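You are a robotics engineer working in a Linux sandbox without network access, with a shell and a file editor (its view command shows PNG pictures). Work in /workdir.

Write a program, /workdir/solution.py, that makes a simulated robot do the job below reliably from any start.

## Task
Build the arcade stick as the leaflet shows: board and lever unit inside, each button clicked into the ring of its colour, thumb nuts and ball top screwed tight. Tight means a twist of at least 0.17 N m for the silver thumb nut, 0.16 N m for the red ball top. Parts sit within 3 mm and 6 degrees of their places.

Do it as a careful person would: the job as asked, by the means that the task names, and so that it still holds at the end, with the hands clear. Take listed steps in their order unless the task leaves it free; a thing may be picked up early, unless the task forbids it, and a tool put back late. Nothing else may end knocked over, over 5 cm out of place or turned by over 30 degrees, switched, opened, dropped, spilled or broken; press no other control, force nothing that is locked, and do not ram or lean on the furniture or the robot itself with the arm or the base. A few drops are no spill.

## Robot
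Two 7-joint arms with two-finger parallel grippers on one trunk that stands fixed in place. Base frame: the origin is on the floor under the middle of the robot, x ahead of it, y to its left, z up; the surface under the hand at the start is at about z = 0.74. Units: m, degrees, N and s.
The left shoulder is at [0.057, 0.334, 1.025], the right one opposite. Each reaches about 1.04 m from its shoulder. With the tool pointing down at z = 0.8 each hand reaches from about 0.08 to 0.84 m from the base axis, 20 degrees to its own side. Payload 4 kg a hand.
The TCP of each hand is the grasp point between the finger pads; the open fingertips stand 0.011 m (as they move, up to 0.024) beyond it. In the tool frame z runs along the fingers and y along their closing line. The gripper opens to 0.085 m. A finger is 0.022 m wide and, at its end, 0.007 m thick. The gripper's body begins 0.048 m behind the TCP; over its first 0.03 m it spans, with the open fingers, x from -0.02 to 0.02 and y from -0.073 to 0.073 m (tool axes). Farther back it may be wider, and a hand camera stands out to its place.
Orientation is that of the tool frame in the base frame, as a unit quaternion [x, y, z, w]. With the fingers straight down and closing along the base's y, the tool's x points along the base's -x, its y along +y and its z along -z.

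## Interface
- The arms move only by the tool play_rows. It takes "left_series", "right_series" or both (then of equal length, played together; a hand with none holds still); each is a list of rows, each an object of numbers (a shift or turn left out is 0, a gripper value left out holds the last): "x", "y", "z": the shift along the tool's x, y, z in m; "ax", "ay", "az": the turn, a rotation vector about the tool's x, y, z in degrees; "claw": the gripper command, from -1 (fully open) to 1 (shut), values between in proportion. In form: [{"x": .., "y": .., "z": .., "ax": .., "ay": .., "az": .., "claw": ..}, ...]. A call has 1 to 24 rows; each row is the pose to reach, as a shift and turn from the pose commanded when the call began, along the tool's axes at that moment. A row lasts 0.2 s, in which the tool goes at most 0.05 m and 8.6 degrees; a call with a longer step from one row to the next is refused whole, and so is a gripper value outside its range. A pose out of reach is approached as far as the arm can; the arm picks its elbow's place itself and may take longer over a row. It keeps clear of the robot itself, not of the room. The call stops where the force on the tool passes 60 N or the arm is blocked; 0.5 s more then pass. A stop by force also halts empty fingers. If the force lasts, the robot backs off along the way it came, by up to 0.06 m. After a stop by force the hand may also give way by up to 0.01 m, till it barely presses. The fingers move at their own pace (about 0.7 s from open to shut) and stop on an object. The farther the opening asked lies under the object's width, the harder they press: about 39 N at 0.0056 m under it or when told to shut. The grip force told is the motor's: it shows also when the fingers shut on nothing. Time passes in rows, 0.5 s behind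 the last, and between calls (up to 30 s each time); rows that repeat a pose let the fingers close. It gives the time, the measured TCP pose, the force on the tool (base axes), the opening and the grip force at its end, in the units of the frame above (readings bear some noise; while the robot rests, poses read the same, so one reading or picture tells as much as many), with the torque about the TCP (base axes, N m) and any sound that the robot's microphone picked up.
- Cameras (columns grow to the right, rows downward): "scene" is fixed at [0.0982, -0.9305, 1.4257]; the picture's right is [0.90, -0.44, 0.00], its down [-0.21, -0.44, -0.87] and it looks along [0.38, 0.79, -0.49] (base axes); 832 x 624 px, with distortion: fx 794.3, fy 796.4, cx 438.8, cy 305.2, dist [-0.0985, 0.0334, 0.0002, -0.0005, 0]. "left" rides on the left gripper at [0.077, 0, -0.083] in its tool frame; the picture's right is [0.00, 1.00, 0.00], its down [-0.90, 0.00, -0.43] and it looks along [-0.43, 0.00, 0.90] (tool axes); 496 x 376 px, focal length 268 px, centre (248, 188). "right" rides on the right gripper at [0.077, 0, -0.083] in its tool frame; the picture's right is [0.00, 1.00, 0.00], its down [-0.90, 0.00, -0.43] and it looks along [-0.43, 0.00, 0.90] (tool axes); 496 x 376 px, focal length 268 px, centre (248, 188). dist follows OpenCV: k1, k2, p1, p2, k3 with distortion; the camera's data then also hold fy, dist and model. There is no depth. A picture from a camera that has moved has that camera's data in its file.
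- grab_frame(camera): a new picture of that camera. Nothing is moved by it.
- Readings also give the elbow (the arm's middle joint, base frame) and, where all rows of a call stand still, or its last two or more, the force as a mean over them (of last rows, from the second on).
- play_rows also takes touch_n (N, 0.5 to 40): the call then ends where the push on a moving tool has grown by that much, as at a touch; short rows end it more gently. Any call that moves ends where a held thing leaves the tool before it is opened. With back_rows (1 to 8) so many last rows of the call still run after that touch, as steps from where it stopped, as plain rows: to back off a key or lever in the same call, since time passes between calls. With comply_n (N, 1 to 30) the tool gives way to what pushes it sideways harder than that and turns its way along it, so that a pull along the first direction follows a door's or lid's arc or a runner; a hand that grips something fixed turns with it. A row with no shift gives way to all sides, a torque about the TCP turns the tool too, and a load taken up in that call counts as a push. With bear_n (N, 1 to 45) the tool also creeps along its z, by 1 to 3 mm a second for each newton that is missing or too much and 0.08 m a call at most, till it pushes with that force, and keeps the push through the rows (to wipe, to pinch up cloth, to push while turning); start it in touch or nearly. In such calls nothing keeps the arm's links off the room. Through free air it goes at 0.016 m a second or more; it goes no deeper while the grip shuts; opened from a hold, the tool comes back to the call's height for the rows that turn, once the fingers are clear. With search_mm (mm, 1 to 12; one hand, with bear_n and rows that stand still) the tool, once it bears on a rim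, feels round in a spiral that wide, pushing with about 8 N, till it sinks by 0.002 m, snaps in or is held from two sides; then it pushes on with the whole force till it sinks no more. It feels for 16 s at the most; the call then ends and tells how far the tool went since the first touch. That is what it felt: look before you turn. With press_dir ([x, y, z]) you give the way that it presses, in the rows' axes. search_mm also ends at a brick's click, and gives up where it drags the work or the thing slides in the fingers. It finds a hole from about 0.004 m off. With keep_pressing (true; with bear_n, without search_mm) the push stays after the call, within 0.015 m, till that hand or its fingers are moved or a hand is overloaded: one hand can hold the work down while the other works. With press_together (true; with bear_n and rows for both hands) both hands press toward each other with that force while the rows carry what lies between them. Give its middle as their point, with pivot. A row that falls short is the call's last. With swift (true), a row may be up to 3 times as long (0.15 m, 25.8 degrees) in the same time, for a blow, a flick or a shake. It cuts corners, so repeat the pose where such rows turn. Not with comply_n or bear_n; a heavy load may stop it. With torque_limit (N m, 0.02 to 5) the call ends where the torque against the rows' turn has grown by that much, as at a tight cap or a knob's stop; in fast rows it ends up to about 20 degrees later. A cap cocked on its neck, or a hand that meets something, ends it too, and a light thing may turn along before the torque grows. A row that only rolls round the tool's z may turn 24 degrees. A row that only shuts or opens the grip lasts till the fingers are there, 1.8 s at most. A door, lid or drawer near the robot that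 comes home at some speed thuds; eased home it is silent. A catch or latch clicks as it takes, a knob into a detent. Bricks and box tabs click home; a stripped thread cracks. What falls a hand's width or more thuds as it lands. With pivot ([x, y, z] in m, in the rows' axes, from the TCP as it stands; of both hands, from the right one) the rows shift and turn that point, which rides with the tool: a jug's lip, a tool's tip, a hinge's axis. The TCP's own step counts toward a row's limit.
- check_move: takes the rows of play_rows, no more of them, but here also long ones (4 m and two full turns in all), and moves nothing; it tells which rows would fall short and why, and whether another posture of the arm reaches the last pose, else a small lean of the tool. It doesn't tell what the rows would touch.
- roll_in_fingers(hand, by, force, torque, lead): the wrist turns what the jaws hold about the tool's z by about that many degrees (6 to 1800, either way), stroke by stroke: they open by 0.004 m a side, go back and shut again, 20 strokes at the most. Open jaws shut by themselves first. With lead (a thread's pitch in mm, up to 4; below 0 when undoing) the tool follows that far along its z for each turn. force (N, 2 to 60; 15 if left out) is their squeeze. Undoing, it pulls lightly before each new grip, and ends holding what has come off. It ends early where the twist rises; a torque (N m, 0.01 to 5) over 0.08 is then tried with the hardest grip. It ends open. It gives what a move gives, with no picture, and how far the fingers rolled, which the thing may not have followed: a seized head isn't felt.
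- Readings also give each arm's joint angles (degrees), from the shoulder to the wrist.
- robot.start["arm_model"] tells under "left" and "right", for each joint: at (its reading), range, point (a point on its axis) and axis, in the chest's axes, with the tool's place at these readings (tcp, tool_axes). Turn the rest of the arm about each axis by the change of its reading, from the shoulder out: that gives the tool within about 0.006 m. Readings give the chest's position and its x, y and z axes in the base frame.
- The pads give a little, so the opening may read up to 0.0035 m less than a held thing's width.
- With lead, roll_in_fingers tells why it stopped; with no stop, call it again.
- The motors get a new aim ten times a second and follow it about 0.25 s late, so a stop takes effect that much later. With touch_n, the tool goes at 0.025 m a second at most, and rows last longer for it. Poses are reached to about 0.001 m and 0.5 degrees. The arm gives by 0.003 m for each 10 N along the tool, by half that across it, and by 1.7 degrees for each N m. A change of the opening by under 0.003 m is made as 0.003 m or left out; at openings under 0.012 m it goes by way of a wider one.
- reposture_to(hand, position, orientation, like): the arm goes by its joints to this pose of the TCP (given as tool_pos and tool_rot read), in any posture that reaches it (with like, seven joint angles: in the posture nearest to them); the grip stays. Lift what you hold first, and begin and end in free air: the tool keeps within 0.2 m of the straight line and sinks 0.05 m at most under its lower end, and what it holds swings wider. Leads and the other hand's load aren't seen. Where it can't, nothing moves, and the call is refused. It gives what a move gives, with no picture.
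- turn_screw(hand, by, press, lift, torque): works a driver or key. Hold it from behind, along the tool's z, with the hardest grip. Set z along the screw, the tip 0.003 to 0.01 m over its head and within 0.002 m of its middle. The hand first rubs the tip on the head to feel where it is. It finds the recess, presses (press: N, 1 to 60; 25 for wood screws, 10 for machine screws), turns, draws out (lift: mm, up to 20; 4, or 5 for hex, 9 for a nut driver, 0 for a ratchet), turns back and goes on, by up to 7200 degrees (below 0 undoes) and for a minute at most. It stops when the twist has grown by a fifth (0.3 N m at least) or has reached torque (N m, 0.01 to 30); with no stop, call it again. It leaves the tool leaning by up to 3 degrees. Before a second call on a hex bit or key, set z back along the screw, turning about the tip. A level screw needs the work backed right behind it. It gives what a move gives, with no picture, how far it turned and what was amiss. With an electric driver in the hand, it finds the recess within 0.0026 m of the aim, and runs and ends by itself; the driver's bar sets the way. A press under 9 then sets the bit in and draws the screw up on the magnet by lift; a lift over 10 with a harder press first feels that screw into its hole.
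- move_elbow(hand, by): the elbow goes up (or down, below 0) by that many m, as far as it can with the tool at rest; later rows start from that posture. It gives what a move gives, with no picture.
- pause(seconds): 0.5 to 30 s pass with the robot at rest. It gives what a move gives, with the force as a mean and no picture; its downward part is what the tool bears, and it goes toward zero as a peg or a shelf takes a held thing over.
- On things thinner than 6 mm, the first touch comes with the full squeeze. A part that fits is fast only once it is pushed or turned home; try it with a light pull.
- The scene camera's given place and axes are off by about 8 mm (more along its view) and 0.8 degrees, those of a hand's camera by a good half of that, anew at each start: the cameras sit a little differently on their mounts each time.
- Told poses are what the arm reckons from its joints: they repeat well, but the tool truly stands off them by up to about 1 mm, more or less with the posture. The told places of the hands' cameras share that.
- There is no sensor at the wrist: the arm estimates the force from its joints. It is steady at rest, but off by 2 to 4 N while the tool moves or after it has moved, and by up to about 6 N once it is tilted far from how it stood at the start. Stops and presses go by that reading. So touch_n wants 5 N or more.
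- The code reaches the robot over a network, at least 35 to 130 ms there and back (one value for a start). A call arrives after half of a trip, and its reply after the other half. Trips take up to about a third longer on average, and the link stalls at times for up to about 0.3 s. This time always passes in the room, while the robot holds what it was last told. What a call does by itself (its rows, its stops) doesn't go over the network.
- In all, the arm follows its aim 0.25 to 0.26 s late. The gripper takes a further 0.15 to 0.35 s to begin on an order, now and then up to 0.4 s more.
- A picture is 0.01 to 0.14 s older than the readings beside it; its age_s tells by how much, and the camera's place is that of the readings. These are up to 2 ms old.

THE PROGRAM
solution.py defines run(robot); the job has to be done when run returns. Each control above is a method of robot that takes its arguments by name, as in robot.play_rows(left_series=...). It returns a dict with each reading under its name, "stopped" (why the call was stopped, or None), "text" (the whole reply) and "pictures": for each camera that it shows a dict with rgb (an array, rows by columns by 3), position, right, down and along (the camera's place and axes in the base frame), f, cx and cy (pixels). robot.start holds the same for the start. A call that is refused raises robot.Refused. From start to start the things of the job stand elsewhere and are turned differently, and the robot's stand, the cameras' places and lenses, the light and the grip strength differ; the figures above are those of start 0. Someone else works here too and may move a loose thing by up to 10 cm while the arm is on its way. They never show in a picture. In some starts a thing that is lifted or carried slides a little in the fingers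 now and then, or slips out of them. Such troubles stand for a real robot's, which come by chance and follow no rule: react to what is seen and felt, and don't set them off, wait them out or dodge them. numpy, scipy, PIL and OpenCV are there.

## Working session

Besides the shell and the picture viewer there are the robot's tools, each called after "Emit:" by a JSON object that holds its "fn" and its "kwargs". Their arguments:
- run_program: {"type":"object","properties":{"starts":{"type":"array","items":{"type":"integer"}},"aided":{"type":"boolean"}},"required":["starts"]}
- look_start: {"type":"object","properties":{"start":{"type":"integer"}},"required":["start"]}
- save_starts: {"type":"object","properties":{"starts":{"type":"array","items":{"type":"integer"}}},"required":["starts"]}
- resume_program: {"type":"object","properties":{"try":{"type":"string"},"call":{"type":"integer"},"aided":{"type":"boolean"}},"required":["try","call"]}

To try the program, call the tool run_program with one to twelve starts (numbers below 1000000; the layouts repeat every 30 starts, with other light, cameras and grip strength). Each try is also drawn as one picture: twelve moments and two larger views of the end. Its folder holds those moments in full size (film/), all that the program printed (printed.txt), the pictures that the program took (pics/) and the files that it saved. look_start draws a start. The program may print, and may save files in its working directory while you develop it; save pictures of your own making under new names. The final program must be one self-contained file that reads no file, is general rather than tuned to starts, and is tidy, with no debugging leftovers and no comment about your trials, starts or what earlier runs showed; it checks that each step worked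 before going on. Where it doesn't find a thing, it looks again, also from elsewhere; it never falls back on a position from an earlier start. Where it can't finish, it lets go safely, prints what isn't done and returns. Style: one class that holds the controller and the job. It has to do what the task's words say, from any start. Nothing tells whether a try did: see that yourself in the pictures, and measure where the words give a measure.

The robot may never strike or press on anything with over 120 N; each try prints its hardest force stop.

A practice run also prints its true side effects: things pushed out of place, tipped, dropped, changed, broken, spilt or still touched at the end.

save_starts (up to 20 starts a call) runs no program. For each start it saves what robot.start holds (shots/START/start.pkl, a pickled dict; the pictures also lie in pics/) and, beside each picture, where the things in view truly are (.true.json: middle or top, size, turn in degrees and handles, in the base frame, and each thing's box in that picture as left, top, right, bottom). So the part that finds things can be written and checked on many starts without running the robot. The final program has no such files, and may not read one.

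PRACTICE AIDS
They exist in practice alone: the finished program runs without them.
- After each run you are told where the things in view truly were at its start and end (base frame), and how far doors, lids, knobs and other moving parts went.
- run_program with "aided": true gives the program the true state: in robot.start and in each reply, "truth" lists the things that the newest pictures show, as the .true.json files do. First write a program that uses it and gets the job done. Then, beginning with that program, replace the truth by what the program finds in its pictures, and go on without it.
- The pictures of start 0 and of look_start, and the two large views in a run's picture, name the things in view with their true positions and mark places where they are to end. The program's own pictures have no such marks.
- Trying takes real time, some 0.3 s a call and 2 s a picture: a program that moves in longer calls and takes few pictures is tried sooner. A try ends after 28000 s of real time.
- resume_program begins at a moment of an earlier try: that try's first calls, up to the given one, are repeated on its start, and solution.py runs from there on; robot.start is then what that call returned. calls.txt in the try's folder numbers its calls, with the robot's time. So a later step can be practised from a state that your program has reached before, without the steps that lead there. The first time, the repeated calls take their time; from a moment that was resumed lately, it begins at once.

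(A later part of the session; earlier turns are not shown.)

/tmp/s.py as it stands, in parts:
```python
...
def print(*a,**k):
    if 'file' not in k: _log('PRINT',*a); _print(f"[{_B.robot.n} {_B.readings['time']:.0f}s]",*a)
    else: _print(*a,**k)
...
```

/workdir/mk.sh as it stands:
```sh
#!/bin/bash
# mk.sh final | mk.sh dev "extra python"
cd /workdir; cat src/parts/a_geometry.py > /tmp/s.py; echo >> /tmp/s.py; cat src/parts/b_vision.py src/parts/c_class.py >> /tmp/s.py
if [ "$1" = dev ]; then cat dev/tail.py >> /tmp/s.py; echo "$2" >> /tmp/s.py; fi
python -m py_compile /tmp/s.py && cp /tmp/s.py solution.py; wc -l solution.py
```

```bash
cd /workdir && cat dev/t44.py; awk '/STEP 4/,/STEP 5/' runs/056_start340/log.txt | grep screw | tail -22 | sed 's/place\///; s/  */ /g' | cut -c1-170; W=170 ./lg 056_335 495 508; grep -h "click_in/move" runs/056_start*/log.txt | sed 's/.* e \[\([^]]*\)\].*/\1/' | awk '{print $3}' | sort -n | sed -n '1,4p;$p'
```

```text
# final twist per threaded part, less the idle reading
import glob,re,sys,numpy as np
A=[]
for r in sys.argv[1:]:
  for f in sorted(glob.glob(f'/workdir/runs/{r}_start*/log.txt')):
    out=[];idle=[];last=[]
    for l in open(f):
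        if ' STEP ' in l: idle=[];last=[]
        if 'screw_tight' not in l or 'Tz' not in l: continue
        t=float(re.search(r'Tz (\S+)',l)[1]); g=int(re.search(r' g(\d+)',l)[1])
        if '/rise' in l: out.append(np.array(last[-2:])-np.mean(idle)); A.append((out[-1][-1],np.std(idle),len(last)))
        elif g<5: idle.append(t)
        elif 'close_on' in l: last=[]
        else: last.append(t)
    print(f.split('/')[-2][9:],' '.join(f'{o[-1]:.2f}' for o in out),end=' | ')
A=np.array(A); print('\n',len(A),np.percentile(A,[0,5,50,95,100],axis=0).round(2))
240 453s l screw_tight/close_on/set_fingers 1 [701.5 80.6 827.7] y-46 l0 e [ 0.2 -0.9 0.9] F [-2.1 -0.7 3.1] Tz -0.19 w23.2 g43 J-138
241 460s l screw_tight/roll 13 [701.6 80.4 826.9] y4 l0 e [ 0.3 -1.1 0.8] F [ 0.3 -3.5 -0.4] Tz 0.03 w23.2 g43 J138
242 461s l screw_tight/set_fingers 1 [702. 81.4 826.6] y4 l0 e [ 0.7 -0.1 0.5] F [-2.4 1.6 1.8] Tz 0.07 w33.2 g0 J138
243 466s l screw_tight/roll 13 [701.5 80.9 826.7] y-46 l0 e [ 0.2 -0.6 0.6] F [0.3 0. 0.8] Tz -0.1 w33.2 g0 J-138
244 467s l screw_tight/close_on/set_fingers 1 [701.3 80.7 826.5] y-46 l0 e [ 0. -0.8 0.4] F [-1.7 -0.7 0.5] Tz -0.13 w23.2 g44 J-138
245 474s l screw_tight/roll 13 [701.3 80.5 825.9] y4 l0 e [ 0. -1. 0.5] F [-2.8 -2.2 0.4] Tz -0.06 w23.2 g44 J138
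246 475s l screw_tight/set_fingers 1 [701.5 81.6 825.9] y4 l0 e [0.2 0.1 0.5] F [-0.8 3.2 0.6] Tz -0.05 w33.2 g0 J138
247 480s l screw_tight/roll 13 [701.6 81.1 825. ] y-46 l0 e [ 0.3 -0.4 -0.4] F [0.5 0.1 1.3] Tz 0.08 w33.2 g0 J-138
248 482s l screw_tight/close_on/set_fingers 1 [701.6 80.6 825.3] y-46 l0 e [ 0.3 -0.9 -0.1] F [-0.5 0.2 0.1] Tz 0.04 w23.2 g44 J-138
249 484s l screw_tight/roll 13 [702.3 81. 825.4] y-127 l0 e [ 1. -0.5 0.7] F [1. 1.6 2.1] Tz -0.51 w23.2 g44 J-73 STOP stopped in row 5 (left hand): the torque grew by th
250 485s l screw_tight/set_fingers 1 [702.3 81. 825.4] y-126 l0 e [0. 0. 0.] F [-0.4 1.6 1.7] Tz -0.08 w33.2 g0 J-74
251 487s l screw_tight/roll 4 [702.2 79.9 825.8] y-45 l0 e [-0.1 -1.1 0.4] F [-0.2 -0.7 -1. ] Tz -0.06 w33.2 g0 J-138
252 488s l screw_tight/close_on/set_fingers 1 [701.5 80.5 825.5] y-45 l0 e [-0.8 -0.5 0.1] F [-5.2 2. 1.1] Tz 0.02 w24.0 g44 J-138
253 488s l screw_tight/roll 1 [702. 80. 825.5] y-52 l0 e [-0.3 -1. 0.1] F [-2.4 -1.5 0.9] Tz 0.2 w24.8 g43 J-131
254 489s l screw_tight/roll 1 [701.7 80.4 825.4] y-61 l1 e [-0.6 -0.6 0. ] F [-1.9 -2.2 1.2] Tz 0.02 w24.8 g44 J-123
255 490s l screw_tight/roll 1 [701.6 80.5 825.3] y-69 l0 e [-0.7 -0.5 -0.1] F [-0.1 -3.5 1.2] Tz -0.03 w24.8 g44 J-115
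256 491s l screw_tight/roll 1 [701.8 80. 825.3] y-77 l0 e [-0.5 -1. -0.1] F [-1.9 -1.6 0.7] Tz -0.11 w24.0 g43 J-107
257 491s l screw_tight/roll 1 [702. 81. 825.2] y-85 l0 e [-0.3 0. -0.2] F [-3.5 -0.3 -0.8] Tz 0.17 w23.2 g44 J-99
258 492s l screw_tight/roll 1 [702. 81.4 825.1] y-92 l1 e [-0.3 0.4 -0.3] F [-2.9 -1.6 -1.2] Tz 0.52 w23.6 g44 J-92
259 493s l screw_tight/roll 1 [702.1 80.8 825. ] y-101 l0 e [-0.2 -0.2 -0.4] F [0.8 0. 1.9] Tz 0.17 w24.4 g44 J-84
260 494s l screw_tight/set_fingers 1 [702.1 80.7 825. ] y-101 l0 e [-0.2 -0.3 -0.4] F [1.8 0.1 1.8] Tz -0.17 w33.5 g0 J-83
261 495s l screw_tight/rise/move 2 [702.3 80.9 865.7] y-101 l0 e [-0. -0.1 0.3] F [-0.5 -0.2 0.4] Tz 0.0 w33.5 g0 J-85
495 961s l insert/travel 9 [674.6 168.5 878.7] y125 l0 e [0.3 0.1 0.2] F [0. -1. 1.5] Tz -0.07 w32.4 g47 J40
496 961s FIT insert/check_hold/measure_hold d [-0.65 0.05 0.] at [-0.45 0. 39.7] yaw 100.14 n 65 sup 0.89
496 961s FIT insert/confirm d [0.27 -0.15 0.09] r [0. 0. -0.08] at [657.31 200.57 791.92] yaw -95.00 n 578 sup 0.97
497 963s l ease/move 1 [674.7 168.1 851.] y125 l0 e [-0. 0.1 -0.6] F [1.1 -1.7 1.9] Tz -0.15 w32.4 g46 J40
498 964s l ease/move 5 [675.1 168.2 835.2] y125 l0 e [0.4 0.2 -0.4] F [0.7 -0.5 2.6] Tz -0.11 w32.4 g47 J40
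499 965s l ease/move 3 [674.8 168.2 827.2] y125 l0 e [0.1 0.2 -0.4] F [0.1 0.5 3.] Tz -0.14 w32.4 g47 J40
500 967s l let_go/fing 1 [674.8 168.2 827.1] y125 l0 e [0.1 0.2 -0.5] F [0.5 0.5 3.] Tz -0.14 w42.0 g0 J40
501 968s l let_go/rise/move 2 [675.3 167.7 867.7] y125 l0 e [0.6 -0.3 0.1] F [0.1 0.8 1.6] Tz 0.05 w42.0 g0 J40
502 969s l click_in/fing 1 [675.4 167.8 867.3] y125 l0 e [0.7 -0.2 -0.3] F [0. 0.6 2.5] Tz 0.04 w0.0 g32 J40
503 970s l click_in/travel 4 [674.4 168.3 834.9] y125 l0 e [-0.1 0.4 -0.1] F [0.7 0.4 2.4] Tz 0.05 w0.0 g32 J40
504 973s l click_in 8 [675.5 167.6 831.5] y125 l0 e [1. -0.5 -3.5] F [-11.3 4.4 35.1] Tz 0.09 w0.0 g36 J39
505 974s l click_in/move 3 [674.4 167.9 852.3] y125 l0 e [-0.1 -0.2 -26.7] F [0.3 0.8 0.1] Tz -0.12 w0.0 g32 J40
506 975s l click_in/travel 3 [674.7 168. 836.1] y125 l0 e [0.2 0.1 1.1] F [0.1 0.3 1.2] Tz 0.06 w0.0 g32 J39
507 977s l click_in 8 [675.7 167.5 830.7] y125 l0 e [1.1 -0.5 -4.6] F [-15.8 4.4 45.2] Tz 0.14 w0.0 g36 J39 heard: snap
508 978s l click_in/move 3 [674.4 167.9 844.3] y125 l0 e [-0.2 -0.1 -35.] F [0.4 0.2 0.9] Tz -0.13 w0.0 g32 J39
508 978s STEP 11 green button panel (70, 20, -15.0) real 1472
-35.7
-35.
-33.7
-33.2
-20.2
```

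View /workdir/v/b.png

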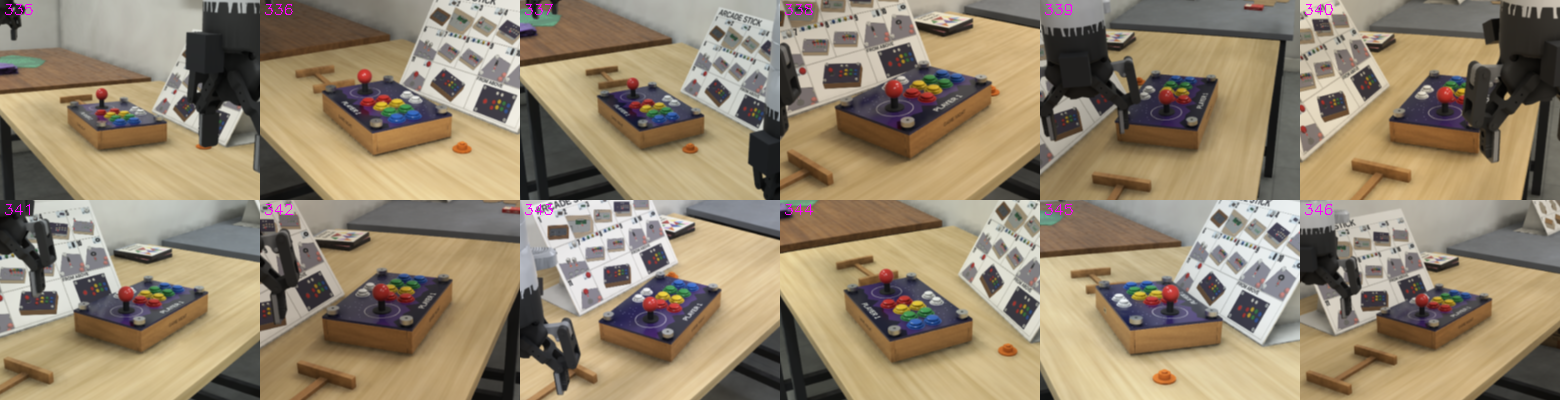

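```bash
cd /workdir && python - <<'EOF'
import glob,re,collections
C=collections.Counter(); per=collections.Counter()
for f in sorted(glob.glob('runs/0[3-5]*_start*/log.txt')):
    for blk in re.split(r'STEP \d+ ',open(f).read())[1:]:
        if 'button' not in blk.split()[1]: continue
        L=[l for l in blk.split('\n') if re.search(r' click_in \d',l)]
        if L:
            C[len(L)]+=1
            if len(L)>1: per[f.split('/')[1]]+=1
print(C,per)
EOF
```

```text
Counter({1: 1000, 2: 43}) Counter({'044_start240': 3, '034_start184': 2, '034_start190': 2, '040_start216': 2, '042_start236': 2, '044_start249': 2, '047_start215': 2, '048_start215': 2, '049_start215': 2, '055_start333': 2, '056_start335': 2, '056_start337': 2, '056_start340': 2, '040_start211': 1, '042_start219': 1, '042_start234': 1, '042_start238': 1, '044_start241': 1, '044_start246': 1, '044_start247': 1, '044_start250': 1, '045_start253': 1, '045_start259': 1, '050_start300': 1, '050_start306': 1, '050_start310': 1, '050_start311': 1, '055_start321': 1, '056_start336': 1})
```

```bash
cd /workdir && W=190 ./lg 056_346 353 560 | grep -v "travel/move" | grep -v "look_from" | grep -v screw | grep -E "FIT|PRINT|STEP|close_on" | cut -c1-170 | head -70
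```

```text
353 708s l take/close_on/fing 1 [498.9 568.7 768.1] y130 l0 e [0.4 0.1 0.3] F [0.8 0.2 -0.7] Tz 0.12 w39.6 g0 J51
353 708s PRINT Trying again: the nut did not come between the fingers as it should.
388 777s FIT take/confirm d [-0.04 0.32 0.] at [505.59 -58.31 740.] yaw -0.00 n 84 sup 0.92
391 781s l take/close_on/fing 1 [505.4 -58.3 768.] y-140 l0 e [-0.2 0. 0.2] F [0. 0.5 -0.8] Tz 0.08 w24.4 g44 J-87
392 781s FIT take/measure_hold d [-0.18 -0.46 0.] at [-0.11 -0.29 28.] yaw -140.01 n 53 sup 1.00
395 784s FIT insert/check_hold/measure_hold d [-0.21 0.08 0.] at [-0.32 -0.21 28.] yaw -140.01 n 52 sup 0.98
395 784s FIT insert/confirm d [-0.25 -0.49 0.56] r [0. 0. 0.09] at [620.68 205.94 791.93] yaw -88.49 n 352 sup 0.96
440 900s STEP 6 nut panel (-123, -78, 5.4) real 1172
458 931s FIT find/take_stock/note_fallen/settled d [2.5 1.79 0.] r [0. 0. 0.02] at [493.87 564.18 740.] yaw 39.54 n 250 sup 0.27
461 939s FIT bring_over/take/confirm d [-0.24 -0.38 0.] at [491.14 562. 750.6] yaw 39.52 n 78 sup 0.62
463 941s FIT bring_over/take/confirm d [-0.41 -0.09 0.] at [490.73 561.91 750.6] yaw 39.52 n 78 sup 0.73
466 945s l bring_over/take/close_on/fing 1 [505.2 573. 767.4] y-140 l30 e [0.2 0.1 -0.] F [0.4 -0.1 -1.9] Tz 0.18 w23.2 g43 J10
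467 945s FIT bring_over/take/measure_hold d [-0.34 -0.15 0.] at [-7.86 -0.3 23.62] yaw -175.03 n 50 sup 0.38
467 945s PRINT Trying again: the nut sits askew in the fingers.
476 968s PRINT Trying again: the nut had fallen and was set down anew.
489 997s FIT take_stock/note_fallen/settled d [-0.01 0.06 0.] r [0. 0. 0.02] at [484.72 608.98 740.] yaw 177.98 n 252 sup 0.45
494 1010s FIT bring_over/take/confirm d [-0.19 -0.27 0.] at [484.54 608.66 752.24] yaw 177.96 n 79 sup 0.94
496 1013s FIT bring_over/take/confirm d [-0.33 0.07 0.] at [484.21 608.73 752.24] yaw 177.96 n 80 sup 0.91
499 1017s l bring_over/take/close_on/fing 1 [492.6 603.1 766.2] y148 l31 e [0.1 -0.4 0.3] F [0.2 -0.1 1.1] Tz 0.05 w24.8 g44 J43
500 1017s FIT bring_over/take/measure_hold d [-0. -0.19 0.] at [-1.52 -0.47 17.16] yaw -26.46 n 60 sup 0.65
509 1037s PRINT Trying again: the nut had fallen and was set down anew.
522 1065s FIT take_stock/note_fallen/settled d [-1.52 -0. 0.] r [0. 0. -0.02] at [496.2 615.5 740.] yaw 0.73 n 249 sup 0.11
526 1075s FIT bring_over/take/confirm d [-0.63 -0.43 0.] at [497.09 615.07 751.15] yaw 0.75 n 76 sup 0.89
528 1078s FIT bring_over/take/confirm d [-0.1 0.4 0.] at [496.99 615.47 751.15] yaw 0.75 n 76 sup 0.91
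531 1082s l bring_over/take/close_on/fing 1 [514.9 615.8 767.7] y-179 l32 e [-0.8 0.1 0.4] F [0.6 1.2 -0.8] Tz 0.1 w23.2 g43 J27
532 1082s FIT bring_over/take/measure_hold d [-0.22 -0.21 0.] at [-6.67 -0.1 23.52] yaw -179.87 n 52 sup 0.38
532 1082s PRINT Trying again: the nut sits askew in the fingers.
541 1103s PRINT Trying again: the nut had fallen and was set down anew.
554 1131s FIT take_stock/note_fallen/settled d [0.4 -0.63 0.] r [0. 0. 0.04] at [495.34 614.09 740.] yaw 0.99 n 252 sup 0.86
```

```bash
cd /workdir && cp -r src/parts src/parts_056 && ./mk.sh final && awk 'length>120' solution.py | wc -l && grep -nE "open\(|pickle|truth|import |print\(|^class " solution.py; python -m pyflakes solution.py 2>&1 | head; grep -n "#" solution.py | grep -v -- "-----"
```

```text
1425 solution.py
0
6:from contextlib import suppress
7:from itertools import product
8:from types import SimpleNamespace
10:import cv2
11:import numpy as np
12:from numpy.linalg import inv, norm
13:from scipy.spatial.transform import Rotation
694:class Builder:
1384:                print(f"Trying again: {trouble}.")
1418:            print("The arcade stick is built.")
1420:            print(f"Stopped: {trouble}. Not done: {', '.join(step[0] for step in steps)}.")
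python3.13: No module named pyflakes
190:TIGHT = 0.2  # N m: what the task asks, and a reserve for the noise of the reading
191:LEAST_THREAD = 2.8  # a nut or ball that binds sooner is not down yet
200:# Each step names the part, the thing that it goes on and its place on that thing.
363:NEAR, MIDDLING, FAR = (4, 3, 2, 1.5), (6, 4, 3, 2, 1.5), (11, 8, 5, 3, 2, 1.5)  # pixels searched, round by round
364:BLOOM = 0.3  # pixels by which what is bright may spread into what is dark
365:OAK = (0.13, 0.29)  # the table's tones in white light
537:        sunk = np.clip(pose[2, 3] - result.pose[2, 3], 0, 2)  # a thing must not vanish in its own relief
1306:            self.aim = self.tool()  # a press shifts the arm's own aim
1349:            if self.reading("joint angles")[1] < 0:  # a shoulder that is bent over backward soon meets its limit
```

Emit:
{"fn": "run_program", "kwargs": {"starts": [347,348,349,350,351,352,353,354,355,356,357,358]}}

```text
start 347: the program ran to its end; ended at 1230 s after 681 calls; force stops 0; side effects: none; picture: runs/057_start347/film.png
truly, at the start (base frame, m): arcade stick case middle [0.583, 0.151, 0.774], turned -87.0 degrees; encoder board middle [0.452, 0.333, 0.745], turned 11.0 degrees; lever unit middle [0.395, 0.44, 0.78], turned -166.0 degrees; top panel middle [0.579, 0.457, 0.764], turned -84.0 degrees; shaft cover middle [0.639, -0.154, 0.754], turned 25.0 degrees; dust washer middle [0.653, -0.073, 0.754], turned -95.0 degrees; silver thumb nut middle [0.472, -0.037, 0.746], turned 22.0 degrees; silver thumb nut middle [0.429, 0.187, 0.746], turned 138.0 degrees; silver thumb nut middle [0.447, -0.142, 0.746], turned 36.0 degrees; silver thumb nut middle [0.617, -0.238, 0.746], turned 106.0 degrees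; red arcade button middle [0.419, 0.08, 0.755], turned 157.0 degrees; yellow arcade button middle [0.588, -0.178, 0.755], turned -87.0 degrees; green arcade button middle [0.486, -0.321, 0.755], turned -126.0 degrees; blue arcade button middle [0.698, -0.361, 0.755], turned 119.0 degrees; red arcade button middle [0.355, 0.224, 0.755], turned 81.0 degrees; yellow arcade button middle [0.721, -0.204, 0.755], turned -168.0 degrees
truly, at the end (base frame, m): arcade stick case middle [0.583, 0.151, 0.774], turned -87.0 degrees; lever unit middle [0.571, 0.228, 0.79], turned -87.0 degrees; top panel middle [0.583, 0.151, 0.794], turned -87.0 degrees; shaft cover middle [0.571, 0.229, 0.806], turned 59.0 degrees; dust washer middle [0.571, 0.229, 0.798], turned -75.0 degrees; silver thumb nut middle [0.668, 0.033, 0.803], turned -86.0 degrees; silver thumb nut middle [0.654, 0.278, 0.803], turned 109.0 degrees; silver thumb nut middle [0.512, 0.024, 0.803], turned 70.0 degrees; silver thumb nut middle [0.498, 0.269, 0.803], turned 137.0 degrees; red arcade button middle [0.549, 0.157, 0.792], turned 161.0 degrees; yellow arcade button middle [0.604, 0.121, 0.792], turned -70.0 degrees; green arcade button middle [0.568, 0.08, 0.792], turned -33.0 degrees; blue arcade button middle [0.566, 0.041, 0.792], turned 104.0 degrees; red arcade button middle [0.588, 0.159, 0.792], turned 81.0 degrees; yellow arcade button middle [0.566, 0.119, 0.792], turned -48.0 degrees; green arcade button middle [0.607, 0.082, 0.792], turned -144.0 degrees
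Trying again: the white button is not where it was.
The arcade stick is built.

start 348: the program ran to its end; ended at 1063 s after 607 calls; force stops 0; side effects: none; picture: runs/057_start348/film.png
truly, at the start (base frame, m): arcade stick case middle [0.569, 0.323, 0.774], turned -88.0 degrees; encoder board middle [0.411, 0.652, 0.745], turned 175.0 degrees; lever unit middle [0.383, 0.746, 0.78], turned -157.0 degrees; top panel middle [0.588, 0.63, 0.764], turned -88.0 degrees; shaft cover middle [0.431, -0.135, 0.754], turned 48.0 degrees; dust washer middle [0.713, 0.123, 0.754], turned -64.0 degrees; silver thumb nut middle [0.385, 0.406, 0.746], turned 63.0 degrees; silver thumb nut middle [0.411, 0.488, 0.746], turned 129.0 degrees; silver thumb nut middle [0.571, 0.107, 0.746], turned -148.0 degrees; silver thumb nut middle [0.459, 0.057, 0.746], turned 31.0 degrees; red arcade button middle [0.423, 0.211, 0.755], turned -12.0 degrees; yellow arcade button middle [0.694, -0.013, 0.755], turned 99.0 degrees; green arcade button middle [0.637, -0.021, 0.755], turned 100.0 degrees; blue arcade button middle [0.518, -0.103, 0.755], turned -161.0 degrees; red arcade button middle [0.436, 0.149, 0.755], turned -102.0 degrees; yellow arcade button middle [0.679, -0.09, 0.755], turned -87.0 degrees
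truly, at the end (base frame, m): arcade stick case middle [0.57, 0.323, 0.774], turned -88.0 degrees; lever unit middle [0.559, 0.401, 0.79], turned -89.0 degrees; top panel middle [0.57, 0.324, 0.794], turned -88.0 degrees; shaft cover middle [0.559, 0.401, 0.806], turned 103.0 degrees; dust washer middle [0.56, 0.401, 0.798], turned -66.0 degrees; silver thumb nut middle [0.644, 0.449, 0.803], turned 26.0 degrees; silver thumb nut middle [0.652, 0.203, 0.803], turned 126.0 degrees; silver thumb nut middle [0.488, 0.444, 0.803], turned 64.0 degrees; silver thumb nut middle [0.496, 0.198, 0.803], turned 14.0 degrees; red arcade button middle [0.576, 0.332, 0.792], turned 12.0 degrees; yellow arcade button middle [0.591, 0.293, 0.792], turned 85.0 degrees; green arcade button middle [0.554, 0.253, 0.792], turned 123.0 degrees; blue arcade button middle [0.551, 0.214, 0.792], turned -140.0 degrees; red arcade button middle [0.537, 0.331, 0.792], turned -126.0 degrees; yellow arcade button middle [0.552, 0.292, 0.792], turned -15.0 degrees; green arcade button middle [0.593, 0.254, 0.792], turned 128.0 degrees
The arcade stick is built.

start 349: the program ran to its end; ended at 1210 s after 690 calls; force stops 0; side effects: none; picture: runs/057_start349/film.png
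truly, at the start (base frame, m): arcade stick case middle [0.59, 0.113, 0.774], turned -88.0 degrees; encoder board middle [0.436, 0.323, 0.745], turned 167.0 degrees; lever unit middle [0.438, 0.451, 0.78], turned 117.0 degrees; top panel middle [0.622, 0.473, 0.764], turned -88.0 degrees; shaft cover middle [0.733, 0.111, 0.754], turned -122.0 degrees; dust washer middle [0.644, -0.083, 0.754], turned -83.0 degrees; silver thumb nut middle [0.393, 0.117, 0.746], turned -39.0 degrees; silver thumb nut middle [0.446, 0.103, 0.746], turned -95.0 degrees; silver thumb nut middle [0.451, 0.248, 0.746], turned 32.0 degrees; silver thumb nut middle [0.445, 0.189, 0.746], turned -54.0 degrees; red arcade button middle [0.75, -0.239, 0.755], turned 82.0 degrees; yellow arcade button middle [0.482, -0.345, 0.755], turned -84.0 degrees; green arcade button middle [0.617, -0.273, 0.755], turned -102.0 degrees; blue arcade button middle [0.565, -0.137, 0.755], turned 8.0 degrees; red arcade button middle [0.575, -0.08, 0.755], turned 171.0 degrees; yellow arcade button middle [0.483, -0.131, 0.755], turned -4.0 degrees
truly, at the end (base frame, m): arcade stick case middle [0.58, 0.118, 0.774], turned -88.0 degrees; lever unit middle [0.569, 0.196, 0.79], turned 91.0 degrees; top panel middle [0.579, 0.119, 0.794], turned -88.0 degrees; shaft cover middle [0.569, 0.196, 0.806], turned -163.0 degrees; dust washer middle [0.569, 0.196, 0.798], turned -60.0 degrees; silver thumb nut middle [0.663, -0.002, 0.803], turned -14.0 degrees; silver thumb nut middle [0.498, 0.238, 0.803], turned -144.0 degrees; silver thumb nut middle [0.654, 0.244, 0.803], turned -41.0 degrees; silver thumb nut middle [0.507, -0.007, 0.803], turned -108.0 degrees; red arcade button middle [0.546, 0.126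, 0.792], turned 111.0 degrees; yellow arcade button middle [0.562, 0.087, 0.792], turned 36.0 degrees; green arcade button middle [0.563, 0.048, 0.792], turned -24.0 degrees; blue arcade button middle [0.599, 0.011, 0.792], turned 31.0 degrees; red arcade button middle [0.585, 0.127, 0.792], turned -166.0 degrees; yellow arcade button middle [0.601, 0.089, 0.792], turned 6.0 degrees; green arcade button middle [0.602, 0.05, 0.792], turned 144.0 degrees
Trying again: the white button slid in the fingers.
The arcade stick is built.

start 350: the program ran to its end; ended at 1864 s after 1029 calls; force stops 0; side effects: none; picture: runs/057_start350/film.png
truly, at the start (base frame, m): arcade stick case middle [0.559, 0.182, 0.774], turned -81.0 degrees; encoder board middle [0.426, 0.375, 0.745], turned 39.0 degrees; lever unit middle [0.383, 0.523, 0.78], turned -29.0 degrees; top panel middle [0.575, 0.511, 0.764], turned -82.0 degrees; shaft cover middle [0.762, 0.03, 0.754], turned 46.0 degrees; dust washer middle [0.587, -0.01, 0.754], turned -64.0 degrees; silver thumb nut middle [0.394, 0.144, 0.746], turned 85.0 degrees; silver thumb nut middle [0.707, 0.158, 0.746], turned 118.0 degrees; silver thumb nut middle [0.52, -0.037, 0.746], turned -23.0 degrees; silver thumb nut middle [0.396, 0.284, 0.746], turned -132.0 degrees; red arcade button middle [0.497, -0.219, 0.755], turned 61.0 degrees; yellow arcade button middle [0.389, 0.21, 0.755], turned 99.0 degrees; green arcade button middle [0.68, -0.126, 0.755], turned -141.0 degrees; blue arcade button middle [0.406, 0.056, 0.755], turned -124.0 degrees; red arcade button middle [0.477, -0.146, 0.755], turned 5.0 degrees; yellow arcade button middle [0.544, -0.303, 0.755], turned -178.0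 degrees
truly, at the end (base frame, m): arcade stick case middle [0.559, 0.183, 0.774], turned -80.0 degrees; lever unit middle [0.538, 0.258, 0.79], turned 99.0 degrees; top panel middle [0.559, 0.183, 0.794], turned -80.0 degrees; shaft cover middle [0.538, 0.259, 0.806], turned 61.0 degrees; dust washer middle [0.538, 0.259, 0.798], turned -46.0 degrees; silver thumb nut middle [0.461, 0.291, 0.803], turned -48.0 degrees; silver thumb nut middle [0.502, 0.048, 0.803], turned 51.0 degrees; silver thumb nut middle [0.656, 0.074, 0.803], turned 22.0 degrees; silver thumb nut middle [0.615, 0.317, 0.803], turned 155.0 degrees; red arcade button middle [0.525, 0.186, 0.792], turned 50.0 degrees; yellow arcade button middle [0.584, 0.156, 0.792], turned 93.0 degrees; green arcade button middle [0.59, 0.117, 0.792], turned -153.0 degrees; blue arcade button middle [0.593, 0.078, 0.792], turned 26.0 degrees; red arcade button middle [0.563, 0.192, 0.792], turned 31.0 degrees; yellow arcade button middle [0.545, 0.149, 0.792], turned -94.0 degrees; green arcade button middle [0.552, 0.111, 0.792], turned 70.0 degrees
Trying again: the nut slid in the fingers.
Trying again: the nut slipped out of the fingers.
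Trying again: the nut had fallen and was set down anew.
Trying again: the nut is not where it was.
Trying again: the nut had fallen and was set down anew.
Trying again: the white button slipped out of the fingers.
Trying again: the red button is not where it was.
The arcade stick is built.

start 351: the program ran to its end; ended at 1196 s after 669 calls; force stops 0; side effects: none; picture: runs/057_start351/film.png
truly, at the start (base frame, m): arcade stick case middle [0.526, 0.257, 0.774], turned -83.0 degrees; encoder board middle [0.375, 0.471, 0.745], turned 177.0 degrees; lever unit middle [0.344, 0.626, 0.78], turned -25.0 degrees; top panel middle [0.531, 0.562, 0.764], turned -79.0 degrees; shaft cover middle [0.607, -0.21, 0.754], turned -128.0 degrees; dust washer middle [0.543, -0.011, 0.754], turned -114.0 degrees; silver thumb nut middle [0.364, 0.286, 0.746], turned 103.0 degrees; silver thumb nut middle [0.348, 0.163, 0.746], turned 90.0 degrees; silver thumb nut middle [0.613, 0.076, 0.746], turned -23.0 degrees; silver thumb nut middle [0.355, 0.218, 0.746], turned -173.0 degrees; red arcade button middle [0.369, 0.037, 0.755], turned -83.0 degrees; yellow arcade button middle [0.466, -0.106, 0.755], turned 1.0 degrees; green arcade button middle [0.498, 0.068, 0.755], turned -8.0 degrees; blue arcade button middle [0.426, 0.027, 0.755], turned -175.0 degrees; red arcade button middle [0.444, -0.286, 0.755], turned -41.0 degrees; yellow arcade button middle [0.504, -0.202, 0.755], turned 93.0 degrees
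truly, at the end (base frame, m): arcade stick case middle [0.527, 0.257, 0.774], turned -83.0 degrees; lever unit middle [0.509, 0.334, 0.79], turned -84.0 degrees; top panel middle [0.528, 0.258, 0.794], turned -83.0 degrees; shaft cover middle [0.51, 0.334, 0.806], turned -98.0 degrees; dust washer middle [0.51, 0.334, 0.798], turned -81.0 degrees; silver thumb nut middle [0.589, 0.389, 0.803], turned 37.0 degrees; silver thumb nut middle [0.465, 0.126, 0.803], turned 60.0 degrees; silver thumb nut middle [0.434, 0.37, 0.803], turned -34.0 degrees; silver thumb nut middle [0.619, 0.145, 0.803], turned -130.0 degrees; red arcade button middle [0.532, 0.266, 0.792], turned -41.0 degrees; yellow arcade button middle [0.551, 0.229, 0.792], turned 38.0 degrees; green arcade button middle [0.556, 0.191, 0.792], turned -44.0 degrees; blue arcade button middle [0.557, 0.152, 0.792], turned 19.0 degrees; red arcade button middle [0.494, 0.262, 0.792], turned 9.0 degrees; yellow arcade button middle [0.513, 0.225, 0.792], turned -90.0 degrees; green arcade button middle [0.517, 0.186, 0.792], turned 32.0 degrees
Trying again: the red button is not where it was.
The arcade stick is built.

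start 352: the program ran to its end; ended at 1185 s after 672 calls; force stops 0; side effects: none; picture: runs/057_start352/film.png
truly, at the start (base frame, m): arcade stick case middle [0.676, 0.165, 0.774], turned -88.0 degrees; encoder board middle [0.658, 0.379, 0.745], turned 14.0 degrees; lever unit middle [0.533, 0.639, 0.78], turned -154.0 degrees; top panel middle [0.723, 0.501, 0.764], turned -92.0 degrees; shaft cover middle [0.48, 0.081, 0.754], turned -117.0 degrees; dust washer middle [0.717, -0.029, 0.754], turned -95.0 degrees; silver thumb nut middle [0.513, 0.388, 0.746], turned 128.0 degrees; silver thumb nut middle [0.416, 0.044, 0.746], turned 124.0 degrees; silver thumb nut middle [0.499, 0.152, 0.746], turned 133.0 degrees; silver thumb nut middle [0.484, 0.219, 0.746], turned 100.0 degrees; red arcade button middle [0.414, -0.24, 0.755], turned -7.0 degrees; yellow arcade button middle [0.557, -0.268, 0.755], turned 143.0 degrees; green arcade button middle [0.51, -0.041, 0.755], turned 39.0 degrees; blue arcade button middle [0.431, -0.138, 0.755], turned -148.0 degrees; red arcade button middle [0.563, -0.116, 0.755], turned 122.0 degrees; yellow arcade button middle [0.573, -0.021, 0.755], turned 1.0 degrees
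truly, at the end (base frame, m): arcade stick case middle [0.637, 0.179, 0.774], turned -88.0 degrees; lever unit middle [0.626, 0.256, 0.79], turned -88.0 degrees; top panel middle [0.636, 0.179, 0.794], turned -88.0 degrees; shaft cover middle [0.626, 0.256, 0.806], turned -92.0 degrees; dust washer middle [0.625, 0.256, 0.798], turned -74.0 degrees; silver thumb nut middle [0.564, 0.053, 0.803], turned 133.0 degrees; silver thumb nut middle [0.72, 0.059, 0.803], turned -6.0 degrees; silver thumb nut middle [0.554, 0.299, 0.803], turned 88.0 degrees; silver thumb nut middle [0.71, 0.305, 0.803], turned 68.0 degrees; red arcade button middle [0.642, 0.188, 0.792], turned 35.0 degrees; yellow arcade button middle [0.619, 0.148, 0.792], turned -134.0 degrees; green arcade button middle [0.62, 0.109, 0.792], turned -30.0 degrees; blue arcade button middle [0.657, 0.071, 0.792], turned -118.0 degrees; red arcade button middle [0.603, 0.186, 0.792], turned 96.0 degrees; yellow arcade button middle [0.657, 0.149, 0.792], turned 26.0 degrees; green arcade button middle [0.659, 0.11, 0.792], turned -115.0 degrees
The arcade stick is built.

start 353: the program ran to its end; ended at 1317 s after 732 calls; force stops 0; side effects: none; picture: runs/057_start353/film.png
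truly, at the start (base frame, m): arcade stick case middle [0.614, 0.142, 0.774], turned 89.0 degrees; encoder board middle [0.489, 0.443, 0.745], turned -149.0 degrees; lever unit middle [0.502, 0.579, 0.78], turned -95.0 degrees; top panel middle [0.674, 0.48, 0.764], turned -99.0 degrees; shaft cover middle [0.727, -0.17, 0.754], turned 104.0 degrees; dust washer middle [0.679, -0.065, 0.754], turned -90.0 degrees; silver thumb nut middle [0.572, -0.043, 0.746], turned 32.0 degrees; silver thumb nut middle [0.761, 0.081, 0.746], turned -16.0 degrees; silver thumb nut middle [0.713, -0.121, 0.746], turned -26.0 degrees; silver thumb nut middle [0.478, -0.14, 0.746], turned -40.0 degrees; red arcade button middle [0.809, -0.179, 0.755], turned -110.0 degrees; yellow arcade button middle [0.647, -0.155, 0.755], turned 132.0 degrees; green arcade button middle [0.774, -0.043, 0.755], turned 50.0 degrees; blue arcade button middle [0.465, -0.063, 0.755], turned 18.0 degrees; red arcade button middle [0.582, -0.371, 0.755], turned -52.0 degrees; yellow arcade button middle [0.439, -0.319, 0.755], turned 159.0 degrees
truly, at the end (base frame, m): arcade stick case middle [0.602, 0.147, 0.774], turned 89.0 degrees; lever unit middle [0.608, 0.069, 0.79], turned -92.0 degrees; top panel middle [0.601, 0.148, 0.794], turned 89.0 degrees; shaft cover middle [0.608, 0.069, 0.806], turned 170.0 degrees; dust washer middle [0.608, 0.069, 0.798], turned -81.0 degrees; silver thumb nut middle [0.526, 0.271, 0.803], turned 22.0 degrees; silver thumb nut middle [0.678, 0.023, 0.803], turned -71.0 degrees; silver thumb nut middle [0.522, 0.025, 0.803], turned -53.0 degrees; red arcade button middle [0.634, 0.139, 0.792], turned -61.0 degrees; yellow arcade button middle [0.62,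 0.179, 0.792], turned 48.0 degrees; green arcade button middle [0.621, 0.218, 0.792], turned -62.0 degrees; blue arcade button middle [0.587, 0.257, 0.792], turned 31.0 degrees; red arcade button middle [0.595, 0.14, 0.792], turned -2.0 degrees; yellow arcade button middle [0.581, 0.179, 0.792], turned -167.0 degrees; green arcade button middle [0.582, 0.218, 0.792], turned -101.0 degrees; blue arcade button middle [0.626, 0.257, 0.792], turned -26.0 degrees
The arcade stick is built.

start 354: the program ran to its end; ended at 1329 s after 760 calls; force stops 0; side effects: none; picture: runs/057_start354/film.png
truly, at the start (base frame, m): arcade stick case middle [0.627, 0.09, 0.774], turned -90.0 degrees; encoder board middle [0.459, 0.307, 0.745], turned -106.0 degrees; lever unit middle [0.49, 0.526, 0.78], turned -43.0 degrees; top panel middle [0.668, 0.432, 0.764], turned -91.0 degrees; shaft cover middle [0.748, -0.119, 0.754], turned 61.0 degrees; dust washer middle [0.669, -0.153, 0.754], turned -99.0 degrees; silver thumb nut middle [0.537, 0.34, 0.746], turned -37.0 degrees; silver thumb nut middle [0.764, 0.05, 0.746], turned 84.0 degrees; silver thumb nut middle [0.441, 0.204, 0.746], turned 149.0 degrees; silver thumb nut middle [0.431, -0.232, 0.746], turned 168.0 degrees; red arcade button middle [0.489, -0.069, 0.755], turned -147.0 degrees; yellow arcade button middle [0.499, -0.158, 0.755], turned 44.0 degrees; green arcade button middle [0.483, -0.356, 0.755], turned -147.0 degrees; blue arcade button middle [0.735, -0.249, 0.755], turned -22.0 degrees; red arcade button middle [0.583, -0.115, 0.755], turned 133.0 degrees; yellow arcade button middle [0.484, -0.235, 0.755], turned -177.0 degrees
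truly, at the end (base frame, m): arcade stick case middle [0.59, 0.109, 0.774], turned -91.0 degrees; lever unit middle [0.584, 0.187, 0.79], turned -91.0 degrees; top panel middle [0.59, 0.11, 0.794], turned -91.0 degrees; shaft cover middle [0.584, 0.188, 0.806], turned 52.0 degrees; dust washer middle [0.584, 0.188, 0.798], turned -94.0 degrees; silver thumb nut middle [0.667, -0.015, 0.803], turned -60.0 degrees; silver thumb nut middle [0.514, 0.233, 0.803], turned 54.0 degrees; silver thumb nut middle [0.67, 0.231, 0.803], turned 82.0 degrees; silver thumb nut middle [0.511, -0.013, 0.803], turned 149.0 degrees; red arcade button middle [0.596, 0.118, 0.792], turned -126.0 degrees; yellow arcade button middle [0.609, 0.079, 0.792], turned 135.0 degrees; green arcade button middle [0.609, 0.04, 0.792], turned -156.0 degrees; blue arcade button middle [0.604, 0.001, 0.792], turned 177.0 degrees; red arcade button middle [0.557, 0.119, 0.792], turned 120.0 degrees; yellow arcade button middle [0.57, 0.079, 0.792], turned -120.0 degrees; green arcade button middle [0.57, 0.04, 0.792], turned -141.0 degrees
Trying again: the lever sits askew in the fingers.
Trying again: the nut is not where it was.
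The arcade stick is built.

start 355: the program ran to its end; ended at 1130 s after 635 calls; force stops 0; side effects: none; picture: runs/057_start355/film.png
truly, at the start (base frame, m): arcade stick case middle [0.587, 0.199, 0.774], turned -85.0 degrees; encoder board middle [0.398, 0.51, 0.745], turned 169.0 degrees; lever unit middle [0.37, 0.642, 0.78], turned -47.0 degrees; top panel middle [0.571, 0.512, 0.764], turned -81.0 degrees; shaft cover middle [0.587, -0.313, 0.754], turned -108.0 degrees; dust washer middle [0.68, -0.01, 0.754], turned -82.0 degrees; silver thumb nut middle [0.441, 0.288, 0.746], turned -175.0 degrees; silver thumb nut middle [0.374, 0.278, 0.746], turned -22.0 degrees; silver thumb nut middle [0.499, -0.043, 0.746], turned 46.0 degrees; silver thumb nut middle [0.503, -0.209, 0.746], turned -98.0 degrees; red arcade button middle [0.407, 0.114, 0.755], turned 4.0 degrees; yellow arcade button middle [0.467, -0.153, 0.755], turned 109.0 degrees; green arcade button middle [0.668, -0.072, 0.755], turned -153.0 degrees; blue arcade button middle [0.535, -0.331, 0.755], turned 99.0 degrees; red arcade button middle [0.395, 0.223, 0.755], turned 37.0 degrees; yellow arcade button middle [0.454, 0.028, 0.755], turned 78.0 degrees
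truly, at the end (base frame, m): arcade stick case middle [0.587, 0.199, 0.774], turned -85.0 degrees; lever unit middle [0.572, 0.276, 0.79], turned -85.0 degrees; top panel middle [0.587, 0.199, 0.794], turned -85.0 degrees; shaft cover middle [0.572, 0.276, 0.806], turned -70.0 degrees; dust washer middle [0.572, 0.276, 0.798], turned -57.0 degrees; silver thumb nut middle [0.676, 0.084, 0.803], turned -150.0 degrees; silver thumb nut middle [0.654, 0.329, 0.803], turned -53.0 degrees; silver thumb nut middle [0.498, 0.315, 0.803], turned 165.0 degrees; red arcade button middle [0.553, 0.204, 0.792], turned 23.0 degrees; yellow arcade button middle [0.571, 0.166, 0.792], turned 83.0 degrees; green arcade button middle [0.574, 0.128, 0.792], turned -58.0 degrees; blue arcade button middle [0.612, 0.092, 0.792], turned -176.0 degrees; red arcade button middle [0.592, 0.208, 0.792], turned 38.0 degrees; yellow arcade button middle [0.609, 0.17, 0.792], turned 134.0 degrees; green arcade button middle [0.613, 0.131, 0.792], turned -8.0 degrees; blue arcade button middle [0.574, 0.088, 0.792], turned 116.0 degrees
Trying again: the yellow button is not where it was.
The arcade stick is built.

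start 356: the program ran to its end; ended at 1398 s after 742 calls; force stops 0; side effects: none; picture: runs/057_start356/film.png
truly, at the start (base frame, m): arcade stick case middle [0.625, 0.144, 0.774], turned -90.0 degrees; encoder board middle [0.448, 0.4, 0.745], turned -37.0 degrees; lever unit middle [0.45, 0.597, 0.78], turned -177.0 degrees; top panel middle [0.616, 0.476, 0.764], turned -81.0 degrees; shaft cover middle [0.717, -0.156, 0.754], turned 67.0 degrees; dust washer middle [0.776, -0.079, 0.754], turned -57.0 degrees; silver thumb nut middle [0.622, -0.113, 0.746], turned 12.0 degrees; silver thumb nut middle [0.446, 0.144, 0.746], turned 108.0 degrees; silver thumb nut middle [0.409, 0.224, 0.746], turned -58.0 degrees; silver thumb nut middle [0.476, 0.096, 0.746], turned 2.0 degrees; red arcade button middle [0.526, -0.261, 0.755], turned 155.0 degrees; yellow arcade button middle [0.692, -0.088, 0.755], turned -174.0 degrees; green arcade button middle [0.721, -0.205, 0.755], turned -99.0 degrees; blue arcade button middle [0.566, -0.34, 0.755], turned 40.0 degrees; red arcade button middle [0.513, -0.126, 0.755], turned -105.0 degrees; yellow arcade button middle [0.476, 0.038, 0.755], turned 130.0 degrees
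truly, at the end (base frame, m): arcade stick case middle [0.602, 0.154, 0.774], turned -90.0 degrees; lever unit middle [0.594, 0.232, 0.79], turned 89.0 degrees; top panel middle [0.601, 0.154, 0.794], turned -90.0 degrees; shaft cover middle [0.594, 0.232, 0.806], turned 94.0 degrees; dust washer middle [0.594, 0.232, 0.798], turned -34.0 degrees; silver thumb nut middle [0.524, 0.277, 0.803], turned -80.0 degrees; silver thumb nut middle [0.68, 0.031, 0.803], turned 132.0 degrees; silver thumb nut middle [0.68, 0.277, 0.803], turned -90.0 degrees; silver thumb nut middle [0.524, 0.031, 0.803], turned -41.0 degrees; red arcade button middle [0.568, 0.162, 0.792], turned -173.0 degrees; yellow arcade button middle [0.582, 0.123, 0.792], turned -96.0 degrees; green arcade button middle [0.582, 0.084, 0.792], turned -66.0 degrees; blue arcade button middle [0.578, 0.045, 0.792], turned -38.0 degrees; red arcade button middle [0.607, 0.162, 0.792], turned -75.0 degrees; yellow arcade button middle [0.621, 0.124, 0.792], turned -171.0 degrees; green arcade button middle [0.621, 0.085, 0.792], turned -126.0 degrees
Trying again: the blue button slipped out of the fingers.
Trying again: the blue button had fallen and was set down anew.
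The arcade stick is built.

start 357: the program ran to its end; ended at 1228 s after 673 calls; force stops 0; side effects: none; picture: runs/057_start357/film.png
truly, at the start (base frame, m): arcade stick case middle [0.627, 0.201, 0.774], turned -94.0 degrees; encoder board middle [0.456, 0.358, 0.745], turned 4.0 degrees; lever unit middle [0.453, 0.586, 0.78], turned 96.0 degrees; top panel middle [0.637, 0.583, 0.764], turned -93.0 degrees; shaft cover middle [0.753, 0.018, 0.754], turned 30.0 degrees; dust washer middle [0.569, 0.023, 0.754], turned -96.0 degrees; silver thumb nut middle [0.659, 0.451, 0.746], turned 179.0 degrees; silver thumb nut middle [0.452, 0.515, 0.746], turned -62.0 degrees; silver thumb nut middle [0.515, -0.065, 0.746], turned -69.0 degrees; silver thumb nut middle [0.427, 0.285, 0.746], turned 147.0 degrees; red arcade button middle [0.379, -0.215, 0.755], turned -154.0 degrees; yellow arcade button middle [0.408, 0.151, 0.755], turned 140.0 degrees; green arcade button middle [0.821, -0.049, 0.755], turned -54.0 degrees; blue arcade button middle [0.407, 0.074, 0.755], turned -67.0 degrees; red arcade button middle [0.478, 0.178, 0.755], turned 86.0 degrees; yellow arcade button middle [0.66, -0.192, 0.755], turned 49.0 degrees
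truly, at the end (base frame, m): arcade stick case middle [0.628, 0.201, 0.774], turned -94.0 degrees; lever unit middle [0.625, 0.28, 0.79], turned 86.0 degrees; top panel middle [0.628, 0.202, 0.794], turned -94.0 degrees; shaft cover middle [0.625, 0.28, 0.806], turned 30.0 degrees; dust washer middle [0.625, 0.28, 0.798], turned -71.0 degrees; silver thumb nut middle [0.558, 0.329, 0.803], turned 24.0 degrees; silver thumb nut middle [0.698, 0.074, 0.803], turned -72.0 degrees; silver thumb nut middle [0.542, 0.084, 0.803], turned -109.0 degrees; silver thumb nut middle [0.713, 0.319, 0.803], turned 122.0 degrees; red arcade button middle [0.596, 0.212, 0.792], turned -133.0 degrees; yellow arcade button middle [0.646, 0.17, 0.792], turned 84.0 degrees; green arcade button middle [0.605, 0.133, 0.792], turned 29.0 degrees; blue arcade button middle [0.637, 0.092, 0.792], turned 135.0 degrees; red arcade button middle [0.635, 0.21, 0.792], turned 92.0 degrees; yellow arcade button middle [0.607, 0.172, 0.792], turned 104.0 degrees; blue arcade button middle [0.598, 0.095, 0.792], turned 82.0 degrees
Trying again: the lever is not where it was.
The arcade stick is built.

start 358: the program ran to its end; ended at 1381 s after 790 calls; force stops 0; side effects: none; picture: runs/057_start358/film.png
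truly, at the start (base frame, m): arcade stick case middle [0.56, 0.223, 0.774], turned -93.0 degrees; encoder board middle [0.409, 0.455, 0.745], turned -89.0 degrees; lever unit middle [0.406, 0.633, 0.78], turned -75.0 degrees; top panel middle [0.584, 0.546, 0.764], turned -82.0 degrees; shaft cover middle [0.393, 0.026, 0.754], turned 57.0 degrees; dust washer middle [0.664, 0.036, 0.754], turned -75.0 degrees; silver thumb nut middle [0.397, 0.219, 0.746], turned -116.0 degrees; silver thumb nut middle [0.406, 0.091, 0.746], turned -119.0 degrees; silver thumb nut middle [0.415, 0.272, 0.746], turned 83.0 degrees; silver thumb nut middle [0.692, 0.257, 0.746], turned -180.0 degrees; red arcade button middle [0.546, -0.068, 0.755], turned 158.0 degrees; yellow arcade button middle [0.521, -0.188, 0.755], turned 149.0 degrees; green arcade button middle [0.463, -0.284, 0.755], turned -89.0 degrees; blue arcade button middle [0.45, -0.113, 0.755], turned -78.0 degrees; red arcade button middle [0.394, -0.101, 0.755], turned 95.0 degrees; yellow arcade button middle [0.389, -0.26, 0.755], turned 39.0 degrees
truly, at the end (base frame, m): arcade stick case middle [0.559, 0.222, 0.774], turned -93.0 degrees; lever unit middle [0.555, 0.3, 0.79], turned -93.0 degrees; top panel middle [0.559, 0.221, 0.794], turned -93.0 degrees; shaft cover middle [0.555, 0.3, 0.806], turned 61.0 degrees; dust washer middle [0.555, 0.301, 0.798], turned -48.0 degrees; silver thumb nut middle [0.643, 0.341, 0.803], turned -148.0 degrees; silver thumb nut middle [0.475, 0.103, 0.803], turned -146.0 degrees; silver thumb nut middle [0.631, 0.095, 0.803], turned 92.0 degrees; silver thumb nut middle [0.487, 0.349, 0.803], turned 158.0 degrees; red arcade button middle [0.526, 0.231, 0.792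], turned 138.0 degrees; yellow arcade button middle [0.538, 0.191, 0.792], turned 176.0 degrees; green arcade button middle [0.536, 0.152, 0.792], turned 4.0 degrees; blue arcade button middle [0.57, 0.112, 0.792], turned 131.0 degrees; red arcade button middle [0.565, 0.229, 0.792], turned 134.0 degrees; yellow arcade button middle [0.577, 0.19, 0.792], turned 79.0 degrees; green arcade button middle [0.575, 0.151, 0.792], turned 137.0 degrees
Trying again: the board is not where it was.
Trying again: the panel does not take the red button.
Trying again: the green button slipped out of the fingers.
Trying again: the green button had fallen and was set down anew.
The arcade stick is built.
```

```bash
cd /workdir && ls runs/057_start353 runs/057_start353/film && ls runs/057_start353/pics | tail -6 && tail -12 runs/057_start353/calls.txt | cut -c1-260 && cat dev/ends.py && python dev/ends.py 057 && cp solution.py keep_final_057.py && wc -l solution.py
```

```text
runs/057_start353:
calls.txt
film
film.png
pics
printed.txt
solution.py

runs/057_start353/film:
00_0s.png
01_44s.png
02_105s.png
03_148s.png
04_209s.png
05_291s.png
06_459s.png
07_633s.png
08_782s.png
09_914s.png
10_1128s.png
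11_1317s.png
748_left.json
748_left.png
752_left.json
752_left.png
755_left.json
755_left.png
721 1296.2 s play_rows
722 1299.3 s play_rows
723 1300.5 s play_rows
724 1302.5 s play_rows
725 1304.3 s play_rows
726 1305.1 s play_rows
727 1306.7 s play_rows
728 1308.6 s play_rows
729 1309.6 s play_rows
730 1310.8 s play_rows
731 1312.0 s play_rows
732 1316.6 s play_rows
# ends.py RUN... : the scene's end picture, cropped round the case
exec(open('/workdir/dev/lib.py').read())
ims=[]
for r in sys.argv[1:]:
  for d in sorted(glob.glob(f'/workdir/runs/{r}_start*')):
    im=cv2.imread(d+'/film.png'); 
    if not ims: print(im.shape)
    im=cv2.imread(sorted(glob.glob(d+'/film/*'))[-1]); h=cv2.cvtColor(im,cv2.COLOR_BGR2HSV)
    m=cv2.blur(np.float32((h[...,0]>112)&(h[...,0]<150)&(h[...,1]>50)),(91,61))*cv2.blur(np.float32((h[...,0]>45)&(h[...,0]<85)&(h[...,1]>90)),(91,61))*cv2.blur(np.float32(((h[...,0]<5)|(h[...,0]>172))&(h[...,1]>140)),(91,61)); c=cv2.minMaxLoc(m)[3]
    im=cv2.resize(cv2.getRectSubPix(im,(260,200),tuple(map(float,c))),(260,200)); cv2.putText(im,d.split('start')[-1],(3,14),0,.5,(255,0,255),1); ims.append(im)
VW.sheet(ims,6,1,'/workdir/v/b.png')
(1000, 1280, 3)
1425 solution.py
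```

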